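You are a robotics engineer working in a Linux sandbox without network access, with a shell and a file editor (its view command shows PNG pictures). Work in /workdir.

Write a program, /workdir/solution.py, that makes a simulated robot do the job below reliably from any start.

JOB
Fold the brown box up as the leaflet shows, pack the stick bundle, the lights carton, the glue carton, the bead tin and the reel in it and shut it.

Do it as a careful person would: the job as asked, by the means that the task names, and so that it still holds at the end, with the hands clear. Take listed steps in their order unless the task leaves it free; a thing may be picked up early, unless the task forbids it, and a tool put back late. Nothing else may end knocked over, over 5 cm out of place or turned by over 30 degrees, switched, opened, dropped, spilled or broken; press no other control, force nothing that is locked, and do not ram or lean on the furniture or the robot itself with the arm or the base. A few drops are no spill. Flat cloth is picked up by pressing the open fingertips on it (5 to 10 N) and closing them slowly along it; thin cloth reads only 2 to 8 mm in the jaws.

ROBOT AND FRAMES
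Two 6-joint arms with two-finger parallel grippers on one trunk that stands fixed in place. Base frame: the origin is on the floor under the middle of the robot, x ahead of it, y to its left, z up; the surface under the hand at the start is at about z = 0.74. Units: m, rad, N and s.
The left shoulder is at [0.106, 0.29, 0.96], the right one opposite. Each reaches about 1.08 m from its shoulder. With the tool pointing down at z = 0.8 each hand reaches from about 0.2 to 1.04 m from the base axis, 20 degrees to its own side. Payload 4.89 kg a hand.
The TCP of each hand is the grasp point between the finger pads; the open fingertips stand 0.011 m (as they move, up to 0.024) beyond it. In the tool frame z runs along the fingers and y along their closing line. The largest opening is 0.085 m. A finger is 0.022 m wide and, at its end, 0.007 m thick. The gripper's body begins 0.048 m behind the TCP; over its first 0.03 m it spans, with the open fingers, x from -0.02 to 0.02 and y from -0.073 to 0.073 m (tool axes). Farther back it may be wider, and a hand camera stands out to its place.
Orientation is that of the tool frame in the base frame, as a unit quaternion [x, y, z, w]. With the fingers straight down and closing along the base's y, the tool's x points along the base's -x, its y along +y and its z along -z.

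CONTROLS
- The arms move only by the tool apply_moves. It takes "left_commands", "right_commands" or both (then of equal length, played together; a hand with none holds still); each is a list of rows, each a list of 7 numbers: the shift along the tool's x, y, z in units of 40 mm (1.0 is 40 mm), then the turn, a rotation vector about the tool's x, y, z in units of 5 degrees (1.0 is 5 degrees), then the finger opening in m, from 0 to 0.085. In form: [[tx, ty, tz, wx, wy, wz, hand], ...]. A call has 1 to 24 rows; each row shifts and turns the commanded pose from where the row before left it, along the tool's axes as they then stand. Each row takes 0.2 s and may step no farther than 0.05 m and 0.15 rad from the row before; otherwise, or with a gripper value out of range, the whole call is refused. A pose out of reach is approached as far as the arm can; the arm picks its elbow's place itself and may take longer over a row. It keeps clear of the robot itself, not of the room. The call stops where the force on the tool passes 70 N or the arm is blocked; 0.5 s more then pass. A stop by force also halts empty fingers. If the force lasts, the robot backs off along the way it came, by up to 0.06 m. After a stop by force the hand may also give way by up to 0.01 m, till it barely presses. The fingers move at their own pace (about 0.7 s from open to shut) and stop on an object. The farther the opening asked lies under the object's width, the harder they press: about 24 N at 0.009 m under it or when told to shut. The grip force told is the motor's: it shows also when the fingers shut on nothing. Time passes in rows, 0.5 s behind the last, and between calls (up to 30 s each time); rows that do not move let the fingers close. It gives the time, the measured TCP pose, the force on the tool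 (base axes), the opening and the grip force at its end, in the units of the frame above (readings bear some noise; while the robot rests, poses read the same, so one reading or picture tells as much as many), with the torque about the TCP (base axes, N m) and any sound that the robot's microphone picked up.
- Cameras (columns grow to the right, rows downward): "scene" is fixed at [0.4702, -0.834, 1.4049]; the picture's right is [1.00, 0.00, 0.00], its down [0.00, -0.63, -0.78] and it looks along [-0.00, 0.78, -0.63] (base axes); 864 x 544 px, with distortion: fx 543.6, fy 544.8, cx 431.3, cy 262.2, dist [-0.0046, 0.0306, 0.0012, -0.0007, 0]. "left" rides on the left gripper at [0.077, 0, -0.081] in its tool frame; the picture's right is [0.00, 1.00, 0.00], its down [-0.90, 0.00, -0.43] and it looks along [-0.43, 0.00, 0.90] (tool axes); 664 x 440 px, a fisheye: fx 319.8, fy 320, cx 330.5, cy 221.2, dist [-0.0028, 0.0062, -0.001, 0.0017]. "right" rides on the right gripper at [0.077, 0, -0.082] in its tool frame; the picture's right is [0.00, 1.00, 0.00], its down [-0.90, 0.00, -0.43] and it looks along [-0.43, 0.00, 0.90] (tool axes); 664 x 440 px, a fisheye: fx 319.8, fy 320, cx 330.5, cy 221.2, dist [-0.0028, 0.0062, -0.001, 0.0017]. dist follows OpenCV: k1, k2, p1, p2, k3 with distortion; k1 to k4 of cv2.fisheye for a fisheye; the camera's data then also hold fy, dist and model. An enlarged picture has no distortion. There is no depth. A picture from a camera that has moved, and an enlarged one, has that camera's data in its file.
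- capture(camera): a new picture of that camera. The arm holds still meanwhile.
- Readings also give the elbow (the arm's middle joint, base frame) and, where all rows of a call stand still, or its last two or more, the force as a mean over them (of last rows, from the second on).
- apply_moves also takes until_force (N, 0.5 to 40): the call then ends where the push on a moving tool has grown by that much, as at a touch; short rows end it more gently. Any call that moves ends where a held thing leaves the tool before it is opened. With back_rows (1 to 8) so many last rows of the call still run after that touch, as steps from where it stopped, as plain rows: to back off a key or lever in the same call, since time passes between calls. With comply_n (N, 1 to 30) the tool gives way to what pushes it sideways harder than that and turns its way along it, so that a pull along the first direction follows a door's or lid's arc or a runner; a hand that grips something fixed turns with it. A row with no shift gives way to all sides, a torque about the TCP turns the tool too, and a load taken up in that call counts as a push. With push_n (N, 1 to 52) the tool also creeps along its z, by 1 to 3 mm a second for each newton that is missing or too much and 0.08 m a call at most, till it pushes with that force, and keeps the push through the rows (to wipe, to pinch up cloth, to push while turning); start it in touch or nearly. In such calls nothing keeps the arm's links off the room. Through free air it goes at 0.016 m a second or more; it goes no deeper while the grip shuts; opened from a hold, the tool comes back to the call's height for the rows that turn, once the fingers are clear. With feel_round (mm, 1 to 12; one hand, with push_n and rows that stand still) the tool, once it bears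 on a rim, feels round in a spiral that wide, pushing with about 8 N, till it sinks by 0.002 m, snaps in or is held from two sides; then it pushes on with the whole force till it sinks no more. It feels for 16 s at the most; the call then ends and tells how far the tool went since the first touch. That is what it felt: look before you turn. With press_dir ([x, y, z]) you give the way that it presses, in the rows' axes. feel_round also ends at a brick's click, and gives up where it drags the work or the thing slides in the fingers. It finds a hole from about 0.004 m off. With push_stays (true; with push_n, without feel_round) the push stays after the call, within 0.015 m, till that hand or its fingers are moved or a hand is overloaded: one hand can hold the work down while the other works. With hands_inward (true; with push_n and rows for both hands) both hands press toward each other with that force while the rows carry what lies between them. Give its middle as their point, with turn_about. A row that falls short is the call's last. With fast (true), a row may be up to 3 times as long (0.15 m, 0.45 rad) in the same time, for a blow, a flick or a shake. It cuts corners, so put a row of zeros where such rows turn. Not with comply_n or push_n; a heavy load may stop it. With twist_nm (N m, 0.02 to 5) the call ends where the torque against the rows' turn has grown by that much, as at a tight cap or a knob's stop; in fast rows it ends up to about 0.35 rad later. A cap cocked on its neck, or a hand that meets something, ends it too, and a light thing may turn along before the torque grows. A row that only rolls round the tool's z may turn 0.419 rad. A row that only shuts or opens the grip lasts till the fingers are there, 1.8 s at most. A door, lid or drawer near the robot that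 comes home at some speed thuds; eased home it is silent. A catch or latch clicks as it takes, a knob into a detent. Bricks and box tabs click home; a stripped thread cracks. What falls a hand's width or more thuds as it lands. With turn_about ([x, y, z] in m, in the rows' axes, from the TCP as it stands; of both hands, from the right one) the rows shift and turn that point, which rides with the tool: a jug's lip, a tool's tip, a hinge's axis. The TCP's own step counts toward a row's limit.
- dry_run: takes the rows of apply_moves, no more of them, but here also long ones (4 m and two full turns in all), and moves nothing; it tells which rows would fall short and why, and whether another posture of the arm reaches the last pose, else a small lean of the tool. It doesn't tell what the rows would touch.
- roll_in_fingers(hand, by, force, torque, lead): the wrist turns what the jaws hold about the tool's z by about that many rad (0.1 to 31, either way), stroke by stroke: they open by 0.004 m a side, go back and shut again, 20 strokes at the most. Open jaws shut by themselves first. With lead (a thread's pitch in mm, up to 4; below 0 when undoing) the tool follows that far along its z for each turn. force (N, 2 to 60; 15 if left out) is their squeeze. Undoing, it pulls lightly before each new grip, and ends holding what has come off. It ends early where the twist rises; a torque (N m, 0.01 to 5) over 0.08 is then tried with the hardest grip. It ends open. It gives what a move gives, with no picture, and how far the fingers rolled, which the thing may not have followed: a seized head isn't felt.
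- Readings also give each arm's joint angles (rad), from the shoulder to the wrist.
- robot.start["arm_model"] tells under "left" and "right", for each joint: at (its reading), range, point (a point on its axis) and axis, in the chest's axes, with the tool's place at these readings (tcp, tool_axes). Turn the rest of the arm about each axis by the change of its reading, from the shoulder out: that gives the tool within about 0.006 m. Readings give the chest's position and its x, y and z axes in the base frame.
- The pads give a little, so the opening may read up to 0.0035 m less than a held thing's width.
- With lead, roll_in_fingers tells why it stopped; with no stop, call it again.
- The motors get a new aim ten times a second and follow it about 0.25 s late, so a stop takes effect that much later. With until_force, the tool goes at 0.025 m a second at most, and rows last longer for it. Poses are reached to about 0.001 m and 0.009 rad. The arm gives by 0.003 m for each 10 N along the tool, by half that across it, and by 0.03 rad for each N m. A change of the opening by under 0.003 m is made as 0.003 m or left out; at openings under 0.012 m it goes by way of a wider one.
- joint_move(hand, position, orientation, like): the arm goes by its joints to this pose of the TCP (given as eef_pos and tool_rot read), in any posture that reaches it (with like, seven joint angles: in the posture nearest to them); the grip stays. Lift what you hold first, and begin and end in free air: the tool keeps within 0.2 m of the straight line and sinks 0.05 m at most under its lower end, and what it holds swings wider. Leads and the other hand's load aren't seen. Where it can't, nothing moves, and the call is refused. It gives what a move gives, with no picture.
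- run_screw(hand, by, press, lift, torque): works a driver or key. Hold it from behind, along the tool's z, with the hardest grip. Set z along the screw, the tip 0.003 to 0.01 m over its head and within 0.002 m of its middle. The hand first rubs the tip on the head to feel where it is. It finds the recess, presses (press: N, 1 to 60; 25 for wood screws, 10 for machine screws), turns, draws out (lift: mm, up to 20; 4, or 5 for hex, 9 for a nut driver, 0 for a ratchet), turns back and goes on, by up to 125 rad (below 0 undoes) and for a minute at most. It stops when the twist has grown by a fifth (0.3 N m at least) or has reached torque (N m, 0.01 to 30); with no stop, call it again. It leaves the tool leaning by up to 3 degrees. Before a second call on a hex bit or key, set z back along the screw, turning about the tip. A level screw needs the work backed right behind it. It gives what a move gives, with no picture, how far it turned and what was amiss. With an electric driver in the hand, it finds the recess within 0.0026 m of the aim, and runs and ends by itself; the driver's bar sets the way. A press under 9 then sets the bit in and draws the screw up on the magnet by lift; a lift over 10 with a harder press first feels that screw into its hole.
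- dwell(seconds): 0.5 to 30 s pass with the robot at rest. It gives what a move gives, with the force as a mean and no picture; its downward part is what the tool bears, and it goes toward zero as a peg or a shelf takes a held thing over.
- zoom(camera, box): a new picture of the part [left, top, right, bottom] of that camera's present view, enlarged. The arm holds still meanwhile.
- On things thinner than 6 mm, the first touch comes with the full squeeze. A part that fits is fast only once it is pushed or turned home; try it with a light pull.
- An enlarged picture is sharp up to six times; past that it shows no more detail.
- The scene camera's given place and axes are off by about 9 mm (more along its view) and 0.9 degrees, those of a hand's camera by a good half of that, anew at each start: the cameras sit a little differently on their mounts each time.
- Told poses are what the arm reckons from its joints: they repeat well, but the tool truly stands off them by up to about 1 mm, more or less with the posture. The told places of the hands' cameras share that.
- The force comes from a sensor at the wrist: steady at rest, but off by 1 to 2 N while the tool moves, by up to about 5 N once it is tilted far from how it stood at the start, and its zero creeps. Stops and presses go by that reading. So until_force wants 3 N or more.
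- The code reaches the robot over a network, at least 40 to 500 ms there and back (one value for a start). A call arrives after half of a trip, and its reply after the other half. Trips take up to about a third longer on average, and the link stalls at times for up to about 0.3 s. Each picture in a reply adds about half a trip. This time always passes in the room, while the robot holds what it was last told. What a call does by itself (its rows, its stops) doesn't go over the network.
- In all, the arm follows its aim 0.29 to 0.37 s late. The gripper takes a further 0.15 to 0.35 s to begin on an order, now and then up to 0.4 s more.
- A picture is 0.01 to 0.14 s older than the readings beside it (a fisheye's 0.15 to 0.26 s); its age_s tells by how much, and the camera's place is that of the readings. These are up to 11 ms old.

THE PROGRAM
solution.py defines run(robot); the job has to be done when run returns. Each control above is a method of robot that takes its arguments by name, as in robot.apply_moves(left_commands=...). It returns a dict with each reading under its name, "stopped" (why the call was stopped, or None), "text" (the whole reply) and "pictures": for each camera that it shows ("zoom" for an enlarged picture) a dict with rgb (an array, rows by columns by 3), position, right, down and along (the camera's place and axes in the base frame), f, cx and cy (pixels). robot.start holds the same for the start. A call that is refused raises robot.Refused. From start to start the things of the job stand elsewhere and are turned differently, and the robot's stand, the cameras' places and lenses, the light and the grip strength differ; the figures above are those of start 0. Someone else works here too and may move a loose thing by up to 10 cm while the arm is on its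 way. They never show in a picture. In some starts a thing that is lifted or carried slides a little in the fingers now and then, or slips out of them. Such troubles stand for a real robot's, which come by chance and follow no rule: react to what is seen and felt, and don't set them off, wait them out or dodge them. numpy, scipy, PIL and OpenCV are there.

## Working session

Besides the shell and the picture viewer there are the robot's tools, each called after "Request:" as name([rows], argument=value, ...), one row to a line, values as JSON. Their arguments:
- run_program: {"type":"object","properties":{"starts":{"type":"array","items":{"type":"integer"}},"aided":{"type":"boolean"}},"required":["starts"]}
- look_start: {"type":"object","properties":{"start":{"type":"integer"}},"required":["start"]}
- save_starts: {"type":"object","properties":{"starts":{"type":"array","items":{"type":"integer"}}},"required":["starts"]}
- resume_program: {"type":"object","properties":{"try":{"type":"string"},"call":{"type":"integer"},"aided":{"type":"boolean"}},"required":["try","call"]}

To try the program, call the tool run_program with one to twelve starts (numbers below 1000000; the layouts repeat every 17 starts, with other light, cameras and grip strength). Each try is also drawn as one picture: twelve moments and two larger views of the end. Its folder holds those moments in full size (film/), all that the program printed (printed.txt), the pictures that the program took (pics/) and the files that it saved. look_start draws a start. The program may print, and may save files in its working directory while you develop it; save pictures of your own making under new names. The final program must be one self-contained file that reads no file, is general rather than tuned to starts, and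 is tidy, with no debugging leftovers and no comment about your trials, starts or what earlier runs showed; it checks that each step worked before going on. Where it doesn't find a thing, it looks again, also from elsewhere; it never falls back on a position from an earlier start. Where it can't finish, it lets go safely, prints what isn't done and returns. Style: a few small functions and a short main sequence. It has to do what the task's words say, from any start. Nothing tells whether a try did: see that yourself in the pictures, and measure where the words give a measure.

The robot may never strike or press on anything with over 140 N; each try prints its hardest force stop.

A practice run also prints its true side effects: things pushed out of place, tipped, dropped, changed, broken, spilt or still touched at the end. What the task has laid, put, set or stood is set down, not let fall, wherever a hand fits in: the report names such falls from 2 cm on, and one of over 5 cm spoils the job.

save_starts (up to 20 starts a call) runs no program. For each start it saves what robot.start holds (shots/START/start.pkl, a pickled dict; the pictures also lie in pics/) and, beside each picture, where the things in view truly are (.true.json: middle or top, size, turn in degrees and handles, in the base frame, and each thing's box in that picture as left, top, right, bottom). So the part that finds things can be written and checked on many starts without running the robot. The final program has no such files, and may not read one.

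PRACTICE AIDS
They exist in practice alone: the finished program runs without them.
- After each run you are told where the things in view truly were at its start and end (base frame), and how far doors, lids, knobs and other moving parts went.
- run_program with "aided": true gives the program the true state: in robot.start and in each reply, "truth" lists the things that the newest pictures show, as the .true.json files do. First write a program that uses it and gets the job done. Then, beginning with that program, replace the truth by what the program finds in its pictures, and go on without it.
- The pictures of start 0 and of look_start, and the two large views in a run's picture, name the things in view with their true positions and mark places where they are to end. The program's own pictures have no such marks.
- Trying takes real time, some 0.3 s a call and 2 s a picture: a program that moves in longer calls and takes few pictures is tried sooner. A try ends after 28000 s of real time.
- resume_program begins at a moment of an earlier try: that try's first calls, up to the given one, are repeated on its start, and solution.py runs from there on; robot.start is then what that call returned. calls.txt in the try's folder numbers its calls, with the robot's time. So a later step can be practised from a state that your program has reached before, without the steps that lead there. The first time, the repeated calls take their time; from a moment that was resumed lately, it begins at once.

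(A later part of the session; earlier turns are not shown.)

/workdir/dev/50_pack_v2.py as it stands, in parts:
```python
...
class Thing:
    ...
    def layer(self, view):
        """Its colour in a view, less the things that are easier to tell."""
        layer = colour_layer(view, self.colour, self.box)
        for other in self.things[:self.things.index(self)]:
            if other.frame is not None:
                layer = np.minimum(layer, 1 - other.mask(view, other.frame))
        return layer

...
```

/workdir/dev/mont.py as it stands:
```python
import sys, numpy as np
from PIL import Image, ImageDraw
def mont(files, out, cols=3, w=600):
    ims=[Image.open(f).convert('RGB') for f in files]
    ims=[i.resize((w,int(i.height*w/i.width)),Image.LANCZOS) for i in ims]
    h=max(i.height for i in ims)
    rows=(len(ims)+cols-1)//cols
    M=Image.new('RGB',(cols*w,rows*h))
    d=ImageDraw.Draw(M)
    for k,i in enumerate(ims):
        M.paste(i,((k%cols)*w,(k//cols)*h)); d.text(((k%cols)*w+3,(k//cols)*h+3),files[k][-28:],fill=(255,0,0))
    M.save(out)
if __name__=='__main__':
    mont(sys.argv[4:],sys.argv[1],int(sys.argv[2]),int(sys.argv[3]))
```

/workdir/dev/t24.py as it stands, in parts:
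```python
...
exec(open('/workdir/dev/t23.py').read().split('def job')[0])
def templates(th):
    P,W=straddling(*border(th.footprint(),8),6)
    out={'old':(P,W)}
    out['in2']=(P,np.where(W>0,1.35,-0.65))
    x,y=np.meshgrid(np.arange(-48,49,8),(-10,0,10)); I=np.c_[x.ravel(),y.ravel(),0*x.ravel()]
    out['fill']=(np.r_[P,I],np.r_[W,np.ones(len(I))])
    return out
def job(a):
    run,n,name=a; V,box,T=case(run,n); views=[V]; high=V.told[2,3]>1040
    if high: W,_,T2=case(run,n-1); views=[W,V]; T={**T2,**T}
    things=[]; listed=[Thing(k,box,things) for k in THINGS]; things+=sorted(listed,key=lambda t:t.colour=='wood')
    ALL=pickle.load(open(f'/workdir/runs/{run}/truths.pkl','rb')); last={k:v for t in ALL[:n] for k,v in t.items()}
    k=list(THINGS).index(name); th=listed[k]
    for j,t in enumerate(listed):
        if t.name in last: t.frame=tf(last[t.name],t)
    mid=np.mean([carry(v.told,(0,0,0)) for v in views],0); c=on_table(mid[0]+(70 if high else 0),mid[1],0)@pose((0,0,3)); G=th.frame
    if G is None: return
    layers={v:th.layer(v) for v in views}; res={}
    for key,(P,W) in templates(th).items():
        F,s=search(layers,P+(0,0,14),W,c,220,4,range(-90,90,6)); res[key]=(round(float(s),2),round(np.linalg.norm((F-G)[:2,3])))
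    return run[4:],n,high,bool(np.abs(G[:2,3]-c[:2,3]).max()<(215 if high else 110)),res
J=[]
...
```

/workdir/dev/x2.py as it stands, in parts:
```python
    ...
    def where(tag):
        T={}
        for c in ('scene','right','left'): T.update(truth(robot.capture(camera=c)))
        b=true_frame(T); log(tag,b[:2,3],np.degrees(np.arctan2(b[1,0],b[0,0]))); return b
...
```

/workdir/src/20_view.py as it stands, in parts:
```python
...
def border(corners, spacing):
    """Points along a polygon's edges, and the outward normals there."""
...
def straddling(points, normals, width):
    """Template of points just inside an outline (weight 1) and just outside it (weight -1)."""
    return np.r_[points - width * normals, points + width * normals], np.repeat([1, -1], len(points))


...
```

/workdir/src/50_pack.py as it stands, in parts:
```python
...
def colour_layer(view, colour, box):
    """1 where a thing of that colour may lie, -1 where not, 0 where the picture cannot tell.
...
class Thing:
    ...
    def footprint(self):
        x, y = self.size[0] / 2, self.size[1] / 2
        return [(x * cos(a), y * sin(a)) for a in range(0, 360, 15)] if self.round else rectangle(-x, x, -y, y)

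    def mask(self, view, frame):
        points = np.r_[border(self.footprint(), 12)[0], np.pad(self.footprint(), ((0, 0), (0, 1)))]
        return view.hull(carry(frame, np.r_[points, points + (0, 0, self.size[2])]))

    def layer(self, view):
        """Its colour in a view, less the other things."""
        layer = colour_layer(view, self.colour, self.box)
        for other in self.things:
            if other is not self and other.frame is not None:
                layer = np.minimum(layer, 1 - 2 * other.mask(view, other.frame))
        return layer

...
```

Request:
run_program(starts=[204,205,206,207,208,209], aided=true)

```text
start 204: the program ran to its end; ended at 1673 s after 727 calls; force stops 2, the hardest at 70 N; side effects: none; picture: runs/068_start204/film.png
truly, at the start (base frame, m): brown box middle [0.443, -0.121, 0.741], turned 157.0 degrees; stick bundle middle [0.672, 0.264, 0.754], turned -102.0 degrees; brown box inside top [0.443, -0.123, 0.743], turned 157.0 degrees; lights carton middle [0.602, 0.279, 0.754], turned -102.0 degrees; glue carton middle [0.537, 0.292, 0.753], turned -102.0 degrees; bead tin middle [0.48, 0.347, 0.753], turned -102.0 degrees; reel middle [0.463, 0.265, 0.754], turned -102.0 degrees; brown box left front ear middle [0.586, -0.06, 0.741], turned to -0.0 degrees (shut 90.0, open 0.0); brown box front wall middle [0.487, -0.018, 0.741], turned to -0.0 degrees (shut 90.0, open 0.0); brown box wall top middle [0.498, 0.009, 0.741], turned to -0.0 degrees (shut 90.0, open 0.0); brown box inner wall middle [0.51, 0.035, 0.741], turned to -0.0 degrees (shut 90.0, open 0.0); brown box left side middle [0.542, -0.163, 0.741], turned to -0.0 degrees (shut 90.0, open 0.0); brown box leaflet middle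 [0.786, -0.112, 0.873], turned -75.0 degrees; brown box right front ear middle [0.389, 0.024, 0.741], turned to -0.0 degrees (shut 90.0, open 0.0); brown box right side middle [0.345, -0.08, 0.741], turned to -0.0 degrees (shut 90.0, open 0.0); brown box left back ear middle [0.498, -0.266, 0.741], turned to 0.0 degrees (shut 90.0, open 0.0)
truly, at the end (base frame, m): brown box middle [0.551, -0.09, 0.741], turned 156.0 degrees; stick bundle middle [0.526, -0.143, 0.753], turned 156.0 degrees; brown box inside top [0.55, -0.091, 0.743], turned 156.0 degrees; lights carton middle [0.511, -0.061, 0.753], turned -114.0 degrees; glue carton middle [0.575, -0.08, 0.752], turned 157.0 degrees; bead tin middle [0.566, -0.115, 0.752], turned 127.0 degrees; reel middle [0.593, -0.047, 0.76], turned 67.0 degrees; green picking tray middle [0.574, 0.285, 0.745], turned -102.0 degrees; brown box wall top middle [0.584, -0.013, 0.792], turned to 92.5 degrees (shut 90.0, open 0.0); brown box back wall middle [0.516, -0.17, 0.767], turned to 87.7 degrees (shut 90.0, open 0.0); brown box right back ear middle [0.469, -0.145, 0.767], turned to 89.4 degrees (shut 90.0, open 0.0); brown box left back ear middle [0.567, -0.187, 0.767], turned to 89.4 degrees (shut 90.0, open 0.0); brown box front wall middle [0.586, -0.01, 0.767], turned to 89.5 degrees (shut 90.0, open 0.0); brown box right front ear middle [0.536, 0.008, 0.767], turned to 89.6 degrees (shut 90.0, open 0.0); brown box inner wall middle [0.583, -0.017, 0.767], turned to 86.7 degrees (shut 90.0, open 0.0); brown box lid flap middle [0.581, -0.021, 0.766], turned to 85.6 degrees (shut 90.0, open 0.0)
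truly, parts that move: brown box left front ear turns from 90 (shut) to 0 (open) degrees: -0 at the start, -13.2 to 147.8 on the way, 89.6 at the end; brown box front wall turns from 90 (shut) to 0 (open) degrees: -0 at the start, -0 to 92.6 on the way, 89.5 at the end; brown box wall top turns from 90 (shut) to 0 (open) degrees: -0 at the start, -0 to 95.3 on the way, 92.5 at the end; brown box inner wall turns from 90 (shut) to 0 (open) degrees: -0 at the start, -0 to 120.4 on the way, 86.7 at the end; brown box left side turns from 90 (shut) to 0 (open) degrees: -0 at the start, -0 to 140.9 on the way, 89.6 at the end; brown box right front ear turns from 90 (shut) to 0 (open) degrees: -0 at the start, -14.6 to 145.3 on the way, 89.6 at the end; brown box right side turns from 90 (shut) to 0 (open) degrees: -0 at the start, -0 to 141.6 on the way, 89.6 at the end; brown box left back ear turns from 90 (shut) to 0 (open) degrees: 0 at the start, -13.1 to 148.9 on the way, 89.4 at the end

start 205: the program ran to its end; ended at 2028 s after 908 calls; force stops 1, the hardest at 70 N; side effects: none; picture: runs/068_start205/film.png
truly, at the start (base frame, m): brown box middle [0.407, -0.21, 0.741], turned 165.0 degrees; stick bundle middle [0.338, 0.198, 0.754], turned 120.0 degrees; brown box inside top [0.407, -0.212, 0.743], turned 165.0 degrees; lights carton middle [0.401, 0.234, 0.754], turned 120.0 degrees; glue carton middle [0.458, 0.267, 0.753], turned 120.0 degrees; bead tin middle [0.537, 0.264, 0.753], turned 120.0 degrees; reel middle [0.495, 0.337, 0.754], turned 120.0 degrees; brown box left front ear middle [0.539, -0.129, 0.741], turned to -0.0 degrees (shut 90.0, open 0.0); brown box leaflet middle [0.726, -0.197, 0.873],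 turned -94.0 degrees; brown box inner wall middle [0.451, -0.046, 0.741], turned to -0.0 degrees (shut 90.0, open 0.0); brown box wall top middle [0.443, -0.074, 0.741], turned to -0.0 degrees (shut 90.0, open 0.0); brown box front wall middle [0.436, -0.102, 0.741], turned to -0.0 degrees (shut 90.0, open 0.0); brown box left side middle [0.511, -0.238, 0.741], turned to -0.0 degrees (shut 90.0, open 0.0); brown box right front ear middle [0.333, -0.074, 0.741], turned to -0.0 degrees (shut 90.0, open 0.0); green picking tray middle [0.425, 0.248, 0.745], turned 120.0 degrees; brown box right side middle [0.303, -0.183, 0.741], turned to -0.0 degrees (shut 90.0, open 0.0)
truly, at the end (base frame, m): brown box middle [0.533, -0.095, 0.741], turned 164.0 degrees; stick bundle middle [0.514, -0.153, 0.753], turned 164.0 degrees; brown box inside top [0.532, -0.096, 0.743], turned 164.0 degrees; lights carton middle [0.492, -0.074, 0.753], turned 74.0 degrees; glue carton middle [0.556, -0.083, 0.752], turned 165.0 degrees; bead tin middle [0.549, -0.115, 0.763], turned 25.0 degrees; reel middle [0.565, -0.051, 0.753], turned 2.0 degrees; brown box wall top middle [0.556, -0.015, 0.792], turned to 92.9 degrees (shut 90.0, open 0.0); brown box back wall middle [0.509, -0.179, 0.767], turned to 87.7 degrees (shut 90.0, open 0.0); brown box right back ear middle [0.459, -0.16, 0.767], turned to 89.4 degrees (shut 90.0, open 0.0); brown box left back ear middle [0.561, -0.19, 0.767], turned to 89.4 degrees (shut 90.0, open 0.0); green picking tray middle [0.425, 0.248, 0.745], turned 120.0 degrees; brown box front wall middle [0.557, -0.011, 0.767], turned to 89.5 degrees (shut 90.0, open 0.0); brown box right front ear middle [0.506, 0.0, 0.767], turned to 89.6 degrees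 (shut 90.0, open 0.0); brown box inner wall middle [0.555, -0.018, 0.767], turned to 86.3 degrees (shut 90.0, open 0.0); brown box lid flap middle [0.554, -0.023, 0.766], turned to 85.6 degrees (shut 90.0, open 0.0)
truly, parts that move: brown box left front ear turns from 90 (shut) to 0 (open) degrees: -0 at the start, -12.2 to 147.4 on the way, 89.6 at the end; brown box inner wall turns from 90 (shut) to 0 (open) degrees: -0 at the start, -0 to 111.5 on the way, 86.3 at the end; brown box wall top turns from 90 (shut) to 0 (open) degrees: -0 at the start, -0 to 95.1 on the way, 92.9 at the end; brown box front wall turns from 90 (shut) to 0 (open) degrees: -0 at the start, -0 to 92.9 on the way, 89.5 at the end; brown box left side turns from 90 (shut) to 0 (open) degrees: -0 at the start, -0 to 140.5 on the way, 89.6 at the end; brown box right front ear turns from 90 (shut) to 0 (open) degrees: -0 at the start, -12.2 to 148.1 on the way, 89.6 at the end; brown box right side turns from 90 (shut) to 0 (open) degrees: -0 at the start, -0 to 140.5 on the way, 89.6 at the end; brown box lid flap turns from 90 (shut) to 0 (open) degrees: 0 at the start, 0 to 98 on the way, 85.6 at the end

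start 206: the program ran to its end; ended at 1519 s after 712 calls; force stops 0; side effects: stick bundle was let fall 4 cm into its place; picture: runs/068_start206/film.png
truly, at the start (base frame, m): brown box middle [0.466, -0.19, 0.741], turned 164.0 degrees; stick bundle middle [0.431, 0.213, 0.754], turned 69.0 degrees; brown box inside top [0.465, -0.191, 0.743], turned 164.0 degrees; lights carton middle [0.498, 0.187, 0.754], turned 69.0 degrees; glue carton middle [0.559, 0.163, 0.753], turned 69.0 degrees; bead tin middle [0.606, 0.1, 0.753], turned 69.0 degrees; reel middle [0.637, 0.178, 0.754], turned 69.0 degrees; brown box left front ear middle [0.6, -0.111, 0.741], turned to -0.0 degrees (shut 90.0, open 0.0); brown box front wall middle [0.497, -0.082, 0.741], turned to -0.0 degrees (shut 90.0, open 0.0); brown box wall top middle [0.505, -0.054, 0.741], turned to -0.0 degrees (shut 90.0, open 0.0); brown box left side middle [0.569, -0.219, 0.741], turned to -0.0 degrees (shut 90.0, open 0.0); brown box inner wall middle [0.513, -0.027, 0.741], turned to -0.0 degrees (shut 90.0, open 0.0); brown box leaflet middle [0.776, -0.243, 0.873], turned -98.0 degrees; brown box right front ear middle [0.394, -0.052, 0.741], turned to -0.0 degrees (shut 90.0, open 0.0); brown box right side middle [0.363, -0.16, 0.741], turned to -0.0 degrees (shut 90.0, open 0.0); brown box left back ear middle [0.538, -0.327, 0.741], turned to 0.0 degrees (shut 90.0, open 0.0)
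truly, at the end (base frame, m): brown box middle [0.553, -0.195, 0.741], turned 163.0 degrees; stick bundle middle [0.522, -0.174, 0.78], turned 0.0 degrees; brown box inside top [0.552, -0.197, 0.743], turned 163.0 degrees; lights carton middle [0.498, 0.187, 0.754], turned 69.0 degrees; glue carton middle [0.559, 0.163, 0.753], turned 69.0 degrees; bead tin middle [0.606, 0.1, 0.753], turned 69.0 degrees; reel middle [0.637, 0.178, 0.754], turned 69.0 degrees; brown box lid flap middle [0.477, -0.439, 0.893], turned to 55.7 degrees (shut 90.0, open 0.0); brown box wall top middle [0.578, -0.116, 0.792], turned to 92.9 degrees (shut 90.0, open 0.0); brown box right side middle [0.475, -0.171, 0.767], turned to 89.6 degrees (shut 90.0, open 0.0); brown box right front ear middle [0.527, -0.1, 0.767], turned to 89.6 degrees (shut 90.0, open 0.0); brown box inner wall middle [0.576, -0.119, 0.767], turned to 86.2 degrees (shut 90.0, open 0.0); brown box front wall middle [0.579, -0.113, 0.767], turned to 89.5 degrees (shut 90.0, open 0.0); brown box right lid wing middle [0.427, -0.348, 0.84], turned to 94.9 degrees (shut 90.0, open 0.0); brown box lid middle [0.496, -0.379, 0.822], turned to 1.4 degrees (shut 90.0, open 0.0); brown box left lid wing middle [0.571, -0.392, 0.84], turned to 94.6 degrees (shut 90.0, open 0.0)
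truly, parts that move: brown box left front ear turns from 90 (shut) to 0 (open) degrees: -0 at the start, -14 to 148.3 on the way, 89.6 at the end; brown box front wall turns from 90 (shut) to 0 (open) degrees: -0 at the start, -0 to 92.5 on the way, 89.5 at the end; brown box wall top turns from 90 (shut) to 0 (open) degrees: -0 at the start, -0 to 95.3 on the way, 92.9 at the end; brown box left side turns from 90 (shut) to 0 (open) degrees: -0 at the start, -0 to 141.3 on the way, 89.6 at the end; brown box inner wall turns from 90 (shut) to 0 (open) degrees: -0 at the start, -0 to 121.1 on the way, 86.2 at the end; brown box right front ear turns from 90 (shut) to 0 (open) degrees: -0 at the start, -16.8 to 146.6 on the way, 89.6 at the end; brown box right side turns from 90 (shut) to 0 (open) degrees: -0 at the start, -0 to 142.1 on the way, 89.6 at the end; brown box left back ear turns from 90 (shut) to 0 (open) degrees: 0 at the start, -14 to 146.2 on the way, 86.4 at the end
Not done: packing the stick bundle, and all that follows (the stick bundle was not to be seen)

start 207: the program ran to its end; ended at 1760 s after 714 calls; force stops 0; side effects: none; picture: runs/068_start207/film.png
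truly, at the start (base frame, m): brown box middle [0.384, -0.048, 0.741], turned -150.0 degrees; stick bundle middle [0.342, 0.316, 0.754], turned 65.0 degrees; brown box inside top [0.385, -0.05, 0.743], turned -150.0 degrees; lights carton middle [0.407, 0.285, 0.754], turned 65.0 degrees; glue carton middle [0.467, 0.256, 0.753], turned 65.0 degrees; bead tin middle [0.509, 0.19, 0.753], turned 65.0 degrees; reel middle [0.545, 0.265, 0.754], turned 65.0 degrees; brown box leaflet middle [0.752, -0.021, 0.873], turned -94.0 degrees; brown box left back ear middle [0.533, -0.092, 0.741], turned to 0.0 degrees (shut 90.0, open 0.0); brown box left side middle [0.477, 0.005, 0.741], turned to -0.0 degrees (shut 90.0, open 0.0); brown box left lid wing middle [0.579, -0.193, 0.741], turned to 0.0 degrees (shut 90.0, open 0.0); brown box back wall middle [0.44, -0.146, 0.741], turned to -0.0 degrees (shut 90.0, open 0.0); green picking tray middle [0.432, 0.273, 0.745], turned 65.0 degrees; brown box left front ear middle [0.421, 0.103, 0.741], turned to -0.0 degrees (shut 90.0, open 0.0); brown box lid middle [0.493, -0.238, 0.741], turned to 0.0 degrees (shut 90.0, open 0.0); brown box front wall middle [0.328, 0.049, 0.741], turned to -0.0 degrees (shut 90.0, open 0.0)
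truly, at the end (base frame, m): brown box middle [0.45, -0.155, 0.741], turned -149.0 degrees; stick bundle middle [0.48, -0.208, 0.753], turned 31.0 degrees; brown box inside top [0.451, -0.157, 0.743], turned -149.0 degrees; lights carton middle [0.405, -0.172, 0.753], turned -59.0 degrees; glue carton middle [0.458, -0.132, 0.752], turned 31.0 degrees; bead tin middle [0.478, -0.162, 0.752], turned -1.0 degrees; reel middle [0.439, -0.103, 0.753], turned 21.0 degrees; brown box back wall middle [0.495, -0.23, 0.767], turned to 87.6 degrees (shut 90.0, open 0.0); brown box wall top middle [0.407, -0.084, 0.792], turned to 92.0 degrees (shut 90.0, open 0.0); brown box right back ear middle [0.447, -0.254, 0.767], turned to 89.4 degrees (shut 90.0, open 0.0); brown box left back ear middle [0.538, -0.199, 0.767], turned to 89.4 degrees (shut 90.0, open 0.0); brown box front wall middle [0.405, -0.081, 0.767], turned to 89.4 degrees (shut 90.0, open 0.0); brown box right front ear middle [0.362, -0.111, 0.767], turned to 89.6 degrees (shut 90.0, open 0.0); brown box inner wall middle [0.409, -0.087, 0.767], turned to 87.2 degrees (shut 90.0, open 0.0); brown box lid flap middle [0.411, -0.091, 0.767], turned to 86.0 degrees (shut 90.0, open 0.0); brown box lid middle [0.453, -0.161, 0.79], turned to 93.8 degrees (shut 90.0, open 0.0)
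truly, parts that move: brown box left back ear turns from 90 (shut) to 0 (open) degrees: 0 at the start, -12.3 to 144.1 on the way, 89.4 at the end; brown box left side turns from 90 (shut) to 0 (open) degrees: -0 at the start, -0 to 140.5 on the way, 89.5 at the end; brown box left lid wing turns from 90 (shut) to 0 (open) degrees: 0 at the start, 0 to 157 on the way, 93.4 at the end; brown box back wall turns from 90 (shut) to 0 (open) degrees: -0 at the start, -0.1 to 90.5 on the way, 87.6 at the end; brown box left front ear turns from 90 (shut) to 0 (open) degrees: -0 at the start, -12.4 to 143.7 on the way, 89.6 at the end; brown box lid turns from 90 (shut) to 0 (open) degrees: 0 at the start, -0.2 to 93.8 on the way, 93.8 at the end; brown box front wall turns from 90 (shut) to 0 (open) degrees: -0 at the start, -0 to 92.2 on the way, 89.4 at the end; brown box lid flap turns from 90 (shut) to 0 (open) degrees: 0 at the start, 0 to 98.7 on the way, 86 at the end

start 208: the program ran to its end; ended at 1555 s after 668 calls; force stops 0; side effects: kit lights was dropped, not set down; lights carton was let fall 7 cm into its place; picture: runs/068_start208/film.png
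truly, at the start (base frame, m): brown box middle [0.435, -0.137, 0.741], turned -149.0 degrees; stick bundle middle [0.523, 0.383, 0.754], turned 16.0 degrees; brown box inside top [0.436, -0.139, 0.743], turned -149.0 degrees; lights carton middle [0.543, 0.313, 0.754], turned 16.0 degrees; glue carton middle [0.561, 0.25, 0.753], turned 16.0 degrees; bead tin middle [0.54, 0.174, 0.753], turned 16.0 degrees; reel middle [0.62, 0.197, 0.754], turned 16.0 degrees; brown box leaflet middle [0.797, -0.135, 0.873], turned -71.0 degrees; green picking tray middle [0.551, 0.287, 0.745], turned 16.0 degrees; brown box left side middle [0.527, -0.083, 0.741], turned to -0.0 degrees (shut 90.0, open 0.0); brown box left back ear middle [0.584, -0.179, 0.741], turned to 0.0 degrees (shut 90.0, open 0.0); brown box left front ear middle [0.47, 0.014, 0.741], turned to -0.0 degrees (shut 90.0, open 0.0); brown box left lid wing middle [0.632, -0.279, 0.741], turned to 0.0 degrees (shut 90.0, open 0.0); brown box back wall middle [0.492, -0.234, 0.741], turned to -0.0 degrees (shut 90.0, open 0.0); brown box front wall middle [0.378, -0.041, 0.741], turned to -0.0 degrees (shut 90.0, open 0.0); brown box lid middle [0.547, -0.326, 0.741], turned to 0.0 degrees (shut 90.0, open 0.0)
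truly, at the end (base frame, m): brown box middle [0.459, -0.175, 0.741], turned -148.0 degrees; stick bundle middle [0.49, -0.228, 0.753], turned 32.0 degrees; brown box inside top [0.46, -0.176, 0.743], turned -148.0 degrees; lights carton middle [0.426, -0.144, 0.753], turned -53.0 degrees; glue carton middle [0.561, 0.251, 0.753], turned 15.0 degrees; bead tin middle [0.54, 0.171, 0.753], turned 18.0 degrees; reel middle [0.62, 0.197, 0.754], turned 16.0 degrees; brown box lid flap middle [0.599, -0.396, 0.884], turned to 56.2 degrees (shut 90.0, open 0.0); brown box wall top middle [0.414, -0.104, 0.792], turned to 91.9 degrees (shut 90.0, open 0.0); brown box inner wall middle [0.416, -0.107, 0.767], turned to 87.3 degrees (shut 90.0, open 0.0); brown box front wall middle [0.412, -0.101, 0.767], turned to 89.4 degrees (shut 90.0, open 0.0); brown box right front ear middle [0.37, -0.133, 0.767], turned to 89.6 degrees (shut 90.0, open 0.0); brown box right lid wing middle [0.495, -0.373, 0.836], turned to 94.4 degrees (shut 90.0, open 0.0); brown box right side middle [0.39, -0.219, 0.767], turned to 89.4 degrees (shut 90.0, open 0.0); brown box lid middle [0.564, -0.34, 0.817], turned to -1.4 degrees (shut 90.0, open 0.0); brown box left side middle [0.528, -0.131, 0.767], turned to 89.4 degrees (shut 90.0, open 0.0)
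truly, parts that move: brown box left side turns from 90 (shut) to 0 (open) degrees: -0 at the start, -0 to 140.3 on the way, 89.4 at the end; brown box left back ear turns from 90 (shut) to 0 (open) degrees: 0 at the start, -11.8 to 146.9 on the way, 86.7 at the end; brown box left front ear turns from 90 (shut) to 0 (open) degrees: -0 at the start, -11.9 to 146.6 on the way, 89.6 at the end; brown box left lid wing turns from 90 (shut) to 0 (open) degrees: 0 at the start, 0 to 158 on the way, 94.4 at the end; brown box back wall turns from 90 (shut) to 0 (open) degrees: -0 at the start, -0.2 to 90.5 on the way, 35.4 at the end; brown box front wall turns from 90 (shut) to 0 (open) degrees: -0 at the start, -0 to 92.5 on the way, 89.4 at the end; brown box lid turns from 90 (shut) to 0 (open) degrees: 0 at the start, -1.4 to 12.6 on the way, -1.4 at the end; brown box lid flap turns from 90 (shut) to 0 (open) degrees: 0 at the start, 0 to 96.8 on the way, 56.2 at the end
Not done: packing the lights carton, and all that follows (the lights carton was no longer where it had been seen)

start 209: the program ran to its end; ended at 1576 s after 711 calls; force stops 0; side effects: none; picture: runs/068_start209/film.png
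truly, at the start (base frame, m): brown box middle [0.418, -0.325, 0.741], turned -172.0 degrees; stick bundle middle [0.512, 0.041, 0.754], turned -147.0 degrees; brown box inside top [0.419, -0.327, 0.743], turned -172.0 degrees; lights carton middle [0.473, 0.102, 0.754], turned -147.0 degrees; glue carton middle [0.437, 0.158, 0.753], turned -147.0 degrees; bead tin middle [0.437, 0.237, 0.753], turned -147.0 degrees; reel middle [0.366, 0.192, 0.754], turned -147.0 degrees; brown box left front ear middle [0.509, -0.199, 0.741], turned to -0.0 degrees (shut 90.0, open 0.0); brown box left side middle [0.525, -0.311, 0.741], turned to -0.0 degrees (shut 90.0, open 0.0); brown box front wall middle [0.403, -0.214, 0.741], turned to -0.0 degrees (shut 90.0, open 0.0); brown box wall top middle [0.399, -0.185, 0.741], turned to -0.0 degrees (shut 90.0, open 0.0); brown box inner wall middle [0.395, -0.157, 0.741], turned to -0.0 degrees (shut 90.0, open 0.0); green picking tray middle [0.458, 0.126, 0.745], turned -147.0 degrees; brown box leaflet middle [0.782, -0.178, 0.873], turned -103.0 degrees; brown box left back ear middle [0.54, -0.422, 0.741], turned to 0.0 degrees (shut 90.0, open 0.0); brown box right front ear middle [0.297, -0.228, 0.741], turned to -0.0 degrees (shut 90.0, open 0.0)
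truly, at the end (base frame, m): brown box middle [0.517, -0.266, 0.741], turned -175.0 degrees; stick bundle middle [0.522, -0.325, 0.753], turned -175.0 degrees; brown box inside top [0.517, -0.267, 0.743], turned -175.0 degrees; lights carton middle [0.472, -0.259, 0.753], turned -85.0 degrees; glue carton middle [0.536, -0.248, 0.752], turned -175.0 degrees; bead tin middle [0.541, -0.282, 0.752], turned 113.0 degrees; reel middle [0.534, -0.215, 0.753], turned 102.0 degrees; green picking tray middle [0.458, 0.126, 0.745], turned -147.0 degrees; brown box wall top middle [0.509, -0.182, 0.792], turned to 92.2 degrees (shut 90.0, open 0.0); brown box back wall middle [0.524, -0.353, 0.767], turned to 87.7 degrees (shut 90.0, open 0.0); brown box right back ear middle [0.471, -0.353, 0.767], turned to 89.5 degrees (shut 90.0, open 0.0); brown box left back ear middle [0.577, -0.344, 0.767], turned to 89.5 degrees (shut 90.0, open 0.0); brown box front wall middle [0.509, -0.179, 0.767], turned to 89.5 degrees (shut 90.0, open 0.0); brown box right front ear middle [0.457, -0.187, 0.767], turned to 89.6 degrees (shut 90.0, open 0.0); brown box inner wall middle [0.51, -0.186, 0.767], turned to 87.0 degrees (shut 90.0, open 0.0); brown box lid flap middle [0.51, -0.191, 0.765], turned to 85.2 degrees (shut 90.0, open 0.0)
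truly, parts that move: brown box left front ear turns from 90 (shut) to 0 (open) degrees: -0 at the start, -10 to 146 on the way, 89.6 at the end; brown box left side turns from 90 (shut) to 0 (open) degrees: -0 at the start, -0 to 139.4 on the way, 89.7 at the end; brown box front wall turns from 90 (shut) to 0 (open) degrees: -0 at the start, -0 to 92.7 on the way, 89.5 at the end; brown box wall top turns from 90 (shut) to 0 (open) degrees: -0 at the start, -0 to 95.2 on the way, 92.2 at the end; brown box inner wall turns from 90 (shut) to 0 (open) degrees: -0 at the start, -0 to 121.2 on the way, 87 at the end; brown box left back ear turns from 90 (shut) to 0 (open) degrees: 0 at the start, -10 to 145.6 on the way, 89.5 at the end; brown box right front ear turns from 90 (shut) to 0 (open) degrees: -0 at the start, -13.9 to 144.9 on the way, 89.6 at the end; brown box lid flap turns from 90 (shut) to 0 (open) degrees: 0 at the start, 0 to 97 on the way, 85.2 at the end
```

```bash
cd /workdir; for d in runs/068_*; do echo "# $d"; grep -E 'DROP|FAILED|STOP.*force|END' $d/log.txt | grep -v harness | grep -v 'as much as' | sed 's/in box frame (array//; s/FAILED the//' | cut -c1-110 | uniq -c | sed 's/^ *1 //' ; done
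```

```text
# runs/068_start204
STOP stopped in row 4 (right hand): the force on the tool passed its limit at 70 N (the readings are from afte
STOP stopped in row 3 (right hand): the force on the tool passed its limit at 70 N (the readings are from afte
DROP stick bundle 0.14 ([-23.5, 316.6,  18. ]), 4)
DROP lights carton 1.00 ([-47. ,  10.2,  13. ]), 0)
DROP glue carton 0.21 ([-128.5,  287.3,   17. ]), 6)
DROP bead tin 0.37 ([-145.5,  212.9,    9. ]), 0)
DROP reel 0.81 ([-40.3, 171.1,  18. ]), 90)
# runs/068_start205
FAILED ('side', -1) stands at only 3 degrees
STOP stopped in row 4 (right hand): the force on the tool passed its limit at 70 N (the readings are from afte
DROP stick bundle 0.60 ([-133.1,   70.7,   36. ]), 28)
 stick bundle was not to be seen
 stick bundle was no longer where it had been seen
DROP lights carton 0.50 ([-133.1,  144.4,   10. ]), 0)
DROP glue carton 0.50 ([-78.2, 171.4,   9. ]), 0)
DROP bead tin 0.29 ([-67.7, 238.4,  20. ]), 90)
DROP reel 0.21 ([-122.9,  296.6,   14. ]), 0)
# runs/068_start206
DROP stick bundle 0.83 ([-35.7,  10.5,  40. ]), 30)
      4  stick bundle was not to be seen
END packing the stick bundle, and all that follows (the stick bundle was not to be seen)
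# runs/068_start207
DROP stick bundle 0.50 ([ 78.1, 197.5,  10. ]), 0)
DROP lights carton 0.50 ([ 75.1, 202.1,  10. ]), 0)
DROP glue carton 0.50 ([124.1, 179.3,   9. ]), 0)
DROP bead tin 0.50 ([143.7, 145.8,   9. ]), 0)
DROP reel 0.80 ([ 76.9, 110.9,  10. ]), 0)
# runs/068_start208
DROP stick bundle 0.31 ([234.2, 258.8,  18. ]), 4)
DROP lights carton 0.93 ([-21.1,  35.2,  13. ]), 0)
      4  lights carton was no longer where it had been seen
END packing the lights carton, and all that follows (the lights carton was no longer where it had been seen)
# runs/068_start209
DROP stick bundle 0.40 ([ 14.9, 160.7,  10. ]), 0)
DROP lights carton 0.70 ([-33.4, 123.9,  10. ]), 0)
DROP glue carton 0.67 ([  0.4, 154.1,   9. ]), 0)
DROP bead tin 0.21 ([-33.4, 397.3,  13. ]), 0)
DROP reel 0.67 ([-30.8, 186.8,  10. ]), 0)
```

```bash
cd /workdir; sed -n '/DROP lights/,$p' runs/068_start208/log.txt | cut -c1-140 | head -16; sed -n '/DROP/,$p' runs/068_start206/log.txt | cut -c1-120 | head -14; cat dev/pk.py
```

```text
DROP lights carton 0.93 in box frame (array([-21.1,  35.2,  13. ]), 0)
FAILED dropped (harness)
== packing the lights carton 1092.2 call 425
  look#60r n=284 444,-141,31.4 err 0.8,0.1,0.0 inner:90/87
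  not seen #62 lights carton 0.19 (array([ 407., -121.,  753.]), 0)
  see#64 lights carton 0.69 406,-119,35 err 0.5,1.9,-0.0 yaw -1 tilt 0
  see#65 lights carton 0.77 407,-119,37 err 1.0,1.2,-0.0 yaw 1 tilt 0
  nudge [ 12.  -20.8   0. ] -1.92853119007267
STOP stopped in row 2 (left hand): the force on the tool changed by as much as was asked; the commanded pose now lies on the row's line, as 
  see#66 lights carton 0.79 413,-128,36 err 1.9,0.1,-0.0 yaw 0 tilt 0
  nudge [  6.  -10.4   0. ] -2.174561567146452
STOP stopped in row 2 (left hand): the force on the tool changed by as much as was asked; the commanded pose now lies on the row's line, as 
  see#67 lights carton 0.72 416,-132,37 err 1.2,0.7,-0.0 yaw 1 tilt 0
  other#67 reel 0.57 463,-16,36 err -252.7,-78.3,-1.0 yaw 20 tilt 0
  nudge [ 9.2 -7.7  0. ] 0.1890084886253931
STOP stopped in row 2 (left hand): the force on the tool changed by as much as was asked; the commanded pose now lies on the row's line, as 
DROP stick bundle 0.83 in box frame (array([-35.7,  10.5,  40. ]), 30)
FAILED dropped (harness)
== packing the stick bundle 1047.0 call 412
  look#49r n=257 553,-195,-17.3 err 0.1,1.0,-0.0 inner:90/86
  not seen #51 stick bundle 0.29 (array([ 522., -174.,  780.]), 30)
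  not seen #53 stick bundle 0.44 (array([ 522., -174.,  780.]), 30)
  other#53 reel 0.64 530,-174,0 err -107.0,-352.3,-1.0 yaw 21 tilt 0
  not seen #55 stick bundle 0.46 (array([ 522., -174.,  780.]), 30)
  other#55 reel 0.73 530,-167,0 err -107.2,-345.4,-1.0 yaw 21 tilt 0
  not seen #57 stick bundle 0.42 (array([ 522., -174.,  780.]), 30)
  not seen #59 stick bundle 0.26 (array([ 522., -174.,  780.]), 30)
  not seen #61 stick bundle 0.28 (array([ 522., -174.,  780.]), 30)
  not seen #63 stick bundle 0.24 (array([ 522., -174.,  780.]), 30)
  not seen #65 stick bundle 0.23 (array([ 522., -174.,  780.]), 30)
import sys,glob,os,subprocess
# usage: pk.py cols width run_start:n,n,n ...   (n = look number in the log)
F=[]
for a in sys.argv[3:]:
    d,ks=a.split(':'); P=[p for p in sorted(glob.glob(f'/workdir/runs/{d}/pics/*.png'),key=lambda p:int(os.path.basename(p).split('_')[0])) if '/000_' not in p]
    F+=[P[int(k)-1] for k in ks.split(',')]
subprocess.run(['python3','/workdir/dev/mont.py','/workdir/dev/m.png',*sys.argv[1:3],*F])
```

```bash
cd /workdir; sed -n '/DROP lights/,$p' runs/068_start208/log.txt | grep -v STOP | cut -c1-140 | sed -n '14,32p'; python3 dev/pk.py 3 500 068_start206:52,54,55 068_start208:65,70,71
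```

```text
  see#68 lights carton 0.71 418,-134,36 err 1.4,0.5,-0.0 yaw 0 tilt 0
  other#68 reel 0.56 472,-10,37 err -242.6,-77.1,-1.0 yaw 21 tilt 0
  nudge [ -2.1 -11.8   0. ] -0.3944033486552143
  see#69 lights carton 0.80 418,-136,37 err 1.6,0.8,-0.0 yaw -0 tilt 0
  other#69 reel 0.59 464,-16,36 err -251.7,-80.2,-1.0 yaw 20 tilt 0
  nudge [ -6.  -10.4   0. ] 0.28645857539014496
  see#70 lights carton 0.74 416,-140,37 err 1.0,0.9,-0.0 yaw 0 tilt 0
  other#70 reel 0.65 456,-20,37 err -261.4,-75.1,-1.0 yaw 21 tilt 0
  nudge [11.3  4.1  0. ] -0.03103697682298634
FAILED the lights carton was no longer where it had been seen
== packing the lights carton 1209.9 call 486
  look#71r n=262 456,-160,31.7 err 0.9,0.5,-0.3 
  not seen #73 lights carton 0.25 (array([ 419., -141.,  753.]), 0)
  see#75 lights carton 0.71 419,-139,36 err 1.0,1.6,-0.0 yaw -1 tilt 0
  other#75 reel 0.57 495,-224,0 err -124.7,-420.5,-1.0 yaw -16 tilt 0
  see#76 lights carton 0.74 420,-139,37 err 1.5,1.0,-0.0 yaw 0 tilt 0
  nudge [-11.3   4.1   0. ] -9.273594378510392
  see#77 lights carton 0.71 416,-138,37 err 1.8,1.1,-0.0 yaw 0 tilt 0
  nudge [-12.   0.   0.] -9.849396087660391
```

View /workdir/dev/m.png

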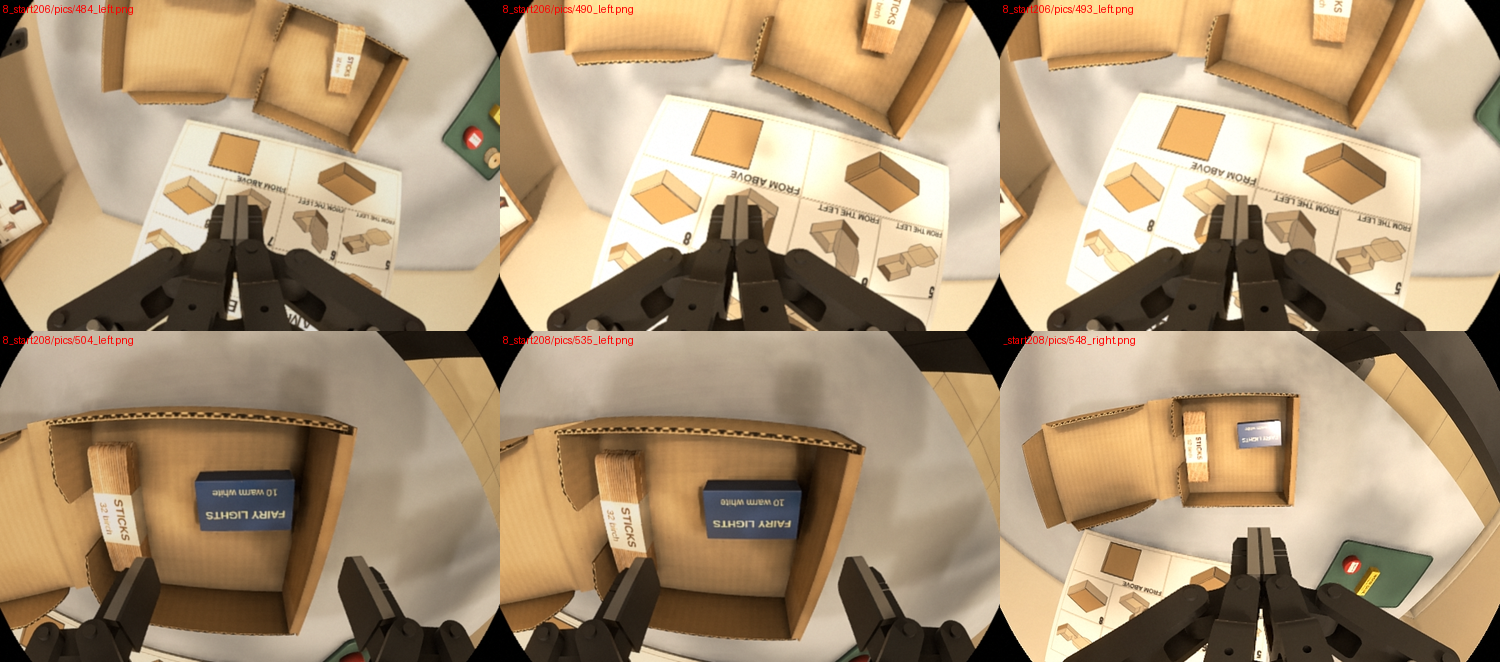

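```bash
cd /workdir; python3 - <<'E'
p='src/50_pack.py'; s=open(p).read()
s=s.replace('''        """Its colour in a view, less the other things."""
        layer = colour_layer(view, self.colour, self.box)
        for other in self.things:
            if other is not self and other.frame is not None:
                layer = np.minimum(layer, 1 - 2 * other.mask(view, other.frame))
''','''        """Its colour in a view, less the things that are easier to tell."""
        layer = colour_layer(view, self.colour, self.box)
        for other in self.things[:self.things.index(self)]:
            if other.frame is not None:
                layer = np.minimum(layer, 1 - other.mask(view, other.frame))
''')
open(p,'w').write(s)
s=open('dev/t24.py').read()
a=s.index('def templates'); b=s.index('def job')
s=s[:a]+'''def templates(th):
    P,W=straddling(*border(th.footprint(),8),6)
    W2=np.where(W>0,1.3,-0.7)
    return {'old':(P,W),'lift':(P+(0,0,25),W),'in2':(P,W2),'lift2':(P+(0,0,25),W2)}
'''+s[b:]
s=s.replace("round(np.linalg.norm((F-G)[:2,3])))","round(np.linalg.norm((F-G)[:2,3])))").replace("110)),res","110)),res,round(G[2,3]-740)")
s+='''
for r in R:
    if r[3] and r[5]>15: print(r[0],r[1],r[2],r[5],*r[4].values())
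'''
open('dev/t24.py','w').write(s)
E
time python3 dev/t24.py 062 068_start205 068_start206 | cut -c1-220 | awk 'NR<=8 || NR%2==0'
```

```text
  File "/workdir/dev/t24.py", line 7
    def job')[0])
           ^
SyntaxError: unterminated string literal (detected at line 7)

real	0m0.028s
user	0m0.024s
sys	0m0.007s
```

```bash
cd /workdir; python3 - <<'E'
L=open('dev/t24.py').read().split('\n')
k=[i for i,l in enumerate(L) if l.startswith('def job(a)')][0]
new=L[:6]+L[k:]
open('dev/t24.py','w').write('\n'.join(new))
E
head -8 dev/t24.py | cut -c1-100; time python3 dev/t24.py 062 068_start205 068_start206 | cut -c1-220 | awk 'NR<=8 || NR%2==0'
```

```text
# score variants for the bundle: best candidate's error and score
exec(open('/workdir/dev/t23.py').read().split('def job')[0])
def templates(th):
    P,W=straddling(*border(th.footprint(),8),6)
    W2=np.where(W>0,1.3,-0.7)
    return {'old':(P,W),'lift':(P+(0,0,25),W),'in2':(P,W2),'lift2':(P+(0,0,25),W2)}
def job(a):
    run,n,name=a; V,box,T=case(run,n); views=[V]; high=V.told[2,3]>1040
old True 27 / 38 hits [0.37, 0.39, 0.4, 0.4, 0.44, 0.45, 0.46, 0.48, 0.49, 0.49, 0.5, 0.51, 0.52, 0.53] false [0.47, 0.47, 0.48, 0.48, 0.49, 0.49] missed [('206', 71), ('209', 68), ('209', 70), ('206', 53), ('206', 57), 
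old False 18 / 23 hits [0.44, 0.46, 0.49, 0.49, 0.49, 0.53, 0.53, 0.65, 0.71, 0.87, 0.88, 0.89, 0.92, 0.93] false [0.47, 0.47, 0.48, 0.5, 0.5, 0.5] missed [('206', 55), ('206', 78), ('206', 101), ('206', 124), ('206', 13
lift True 25 / 38 hits [0.39, 0.41, 0.44, 0.44, 0.44, 0.45, 0.45, 0.45, 0.48, 0.48, 0.49, 0.49, 0.51, 0.51] false [0.45, 0.46, 0.5, 0.51, 0.54, 0.57] missed [('209', 68), ('209', 70), ('206', 53), ('206', 57), ('206', 67
lift False 17 / 23 hits [0.46, 0.5, 0.51, 0.53, 0.53, 0.53, 0.54, 0.71, 0.8, 0.8, 0.8, 0.81, 0.82, 0.82] false [0.46, 0.46, 0.47, 0.47, 0.48, 0.54] missed [('206', 55), ('206', 78), ('206', 92), ('206', 101), ('206', 115
in2 True 28 / 38 hits [0.29, 0.32, 0.32, 0.33, 0.34, 0.36, 0.36, 0.38, 0.47, 0.48, 0.49, 0.49, 0.49, 0.49] false [0.38, 0.39, 0.39, 0.39, 0.4, 0.4] missed [('209', 68), ('209', 70), ('206', 53), ('206', 57), ('206', 76),
in2 False 17 / 23 hits [0.34, 0.41, 0.42, 0.43, 0.44, 0.47, 0.59, 0.8, 0.9, 0.91, 0.92, 0.94, 0.95, 0.95] false [0.37, 0.37, 0.38, 0.39, 0.41, 0.41] missed [('206', 55), ('206', 78), ('206', 101), ('206', 115), ('206', 1
lift2 True 25 / 38 hits [0.24, 0.28, 0.34, 0.34, 0.37, 0.37, 0.38, 0.44, 0.44, 0.45, 0.46, 0.46, 0.48, 0.48] false [0.41, 0.41, 0.43, 0.43, 0.44, 0.47] missed [('209', 68), ('209', 70), ('206', 53), ('206', 57), ('206', 
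lift2 False 17 / 23 hits [0.38, 0.42, 0.44, 0.44, 0.45, 0.45, 0.46, 0.68, 0.74, 0.74, 0.75, 0.76, 0.77, 0.77] false [0.37, 0.38, 0.43, 0.44, 0.45, 0.47] missed [('206', 55), ('206', 78), ('206', 92), ('206', 101), ('206'
start211 87 True 26 (0.49, 3) (0.45, 8) (0.5, 3) (0.44, 5)
start211 97 True 26 (0.5, 3) (0.45, 8) (0.5, 3) (0.44, 7)
start205 59 False 26 (0.53, 1) (0.53, 6) (0.47, 1) (0.45, 6)
start205 73 True 26 (0.54, 6) (0.51, 9) (0.54, 6) (0.48, 9)
start205 82 True 26 (0.51, 3) (0.44, 10) (0.47, 3) (0.34, 16)
start205 86 True 26 (0.54, 9) (0.51, 6) (0.49, 6) (0.46, 6)
start205 101 False 26 (0.44, 11) (0.46, 11) (0.34, 11) (0.38, 8)
start206 55 False 30 (0.43, 133) (0.43, 97) (0.33, 108) (0.33, 97)
start206 67 True 30 (0.4, 18) (0.42, 31) (0.33, 18) (0.34, 45)
start206 76 True 30 (0.49, 131) (0.57, 30) (0.39, 131) (0.47, 30)
start206 80 True 30 (0.42, 334) (0.42, 28) (0.38, 38) (0.41, 28)
start206 92 False 30 (0.53, 5) (0.54, 31) (0.44, 19) (0.45, 31)
start206 101 False 30 (0.42, 108) (0.44, 97) (0.33, 108) (0.34, 97)
start206 113 True 30 (0.37, 18) (0.46, 32) (0.32, 18) (0.35, 32)
start206 122 True 30 (0.47, 133) (0.51, 31) (0.39, 133) (0.39, 31)
start206 126 True 30 (0.42, 333) (0.45, 31) (0.37, 37) (0.44, 31)
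start206 138 False 30 (0.5, 27) (0.51, 6) (0.41, 26) (0.44, 6)
real	0m22.675s
user	0m39.866s
sys	0m3.248s
```

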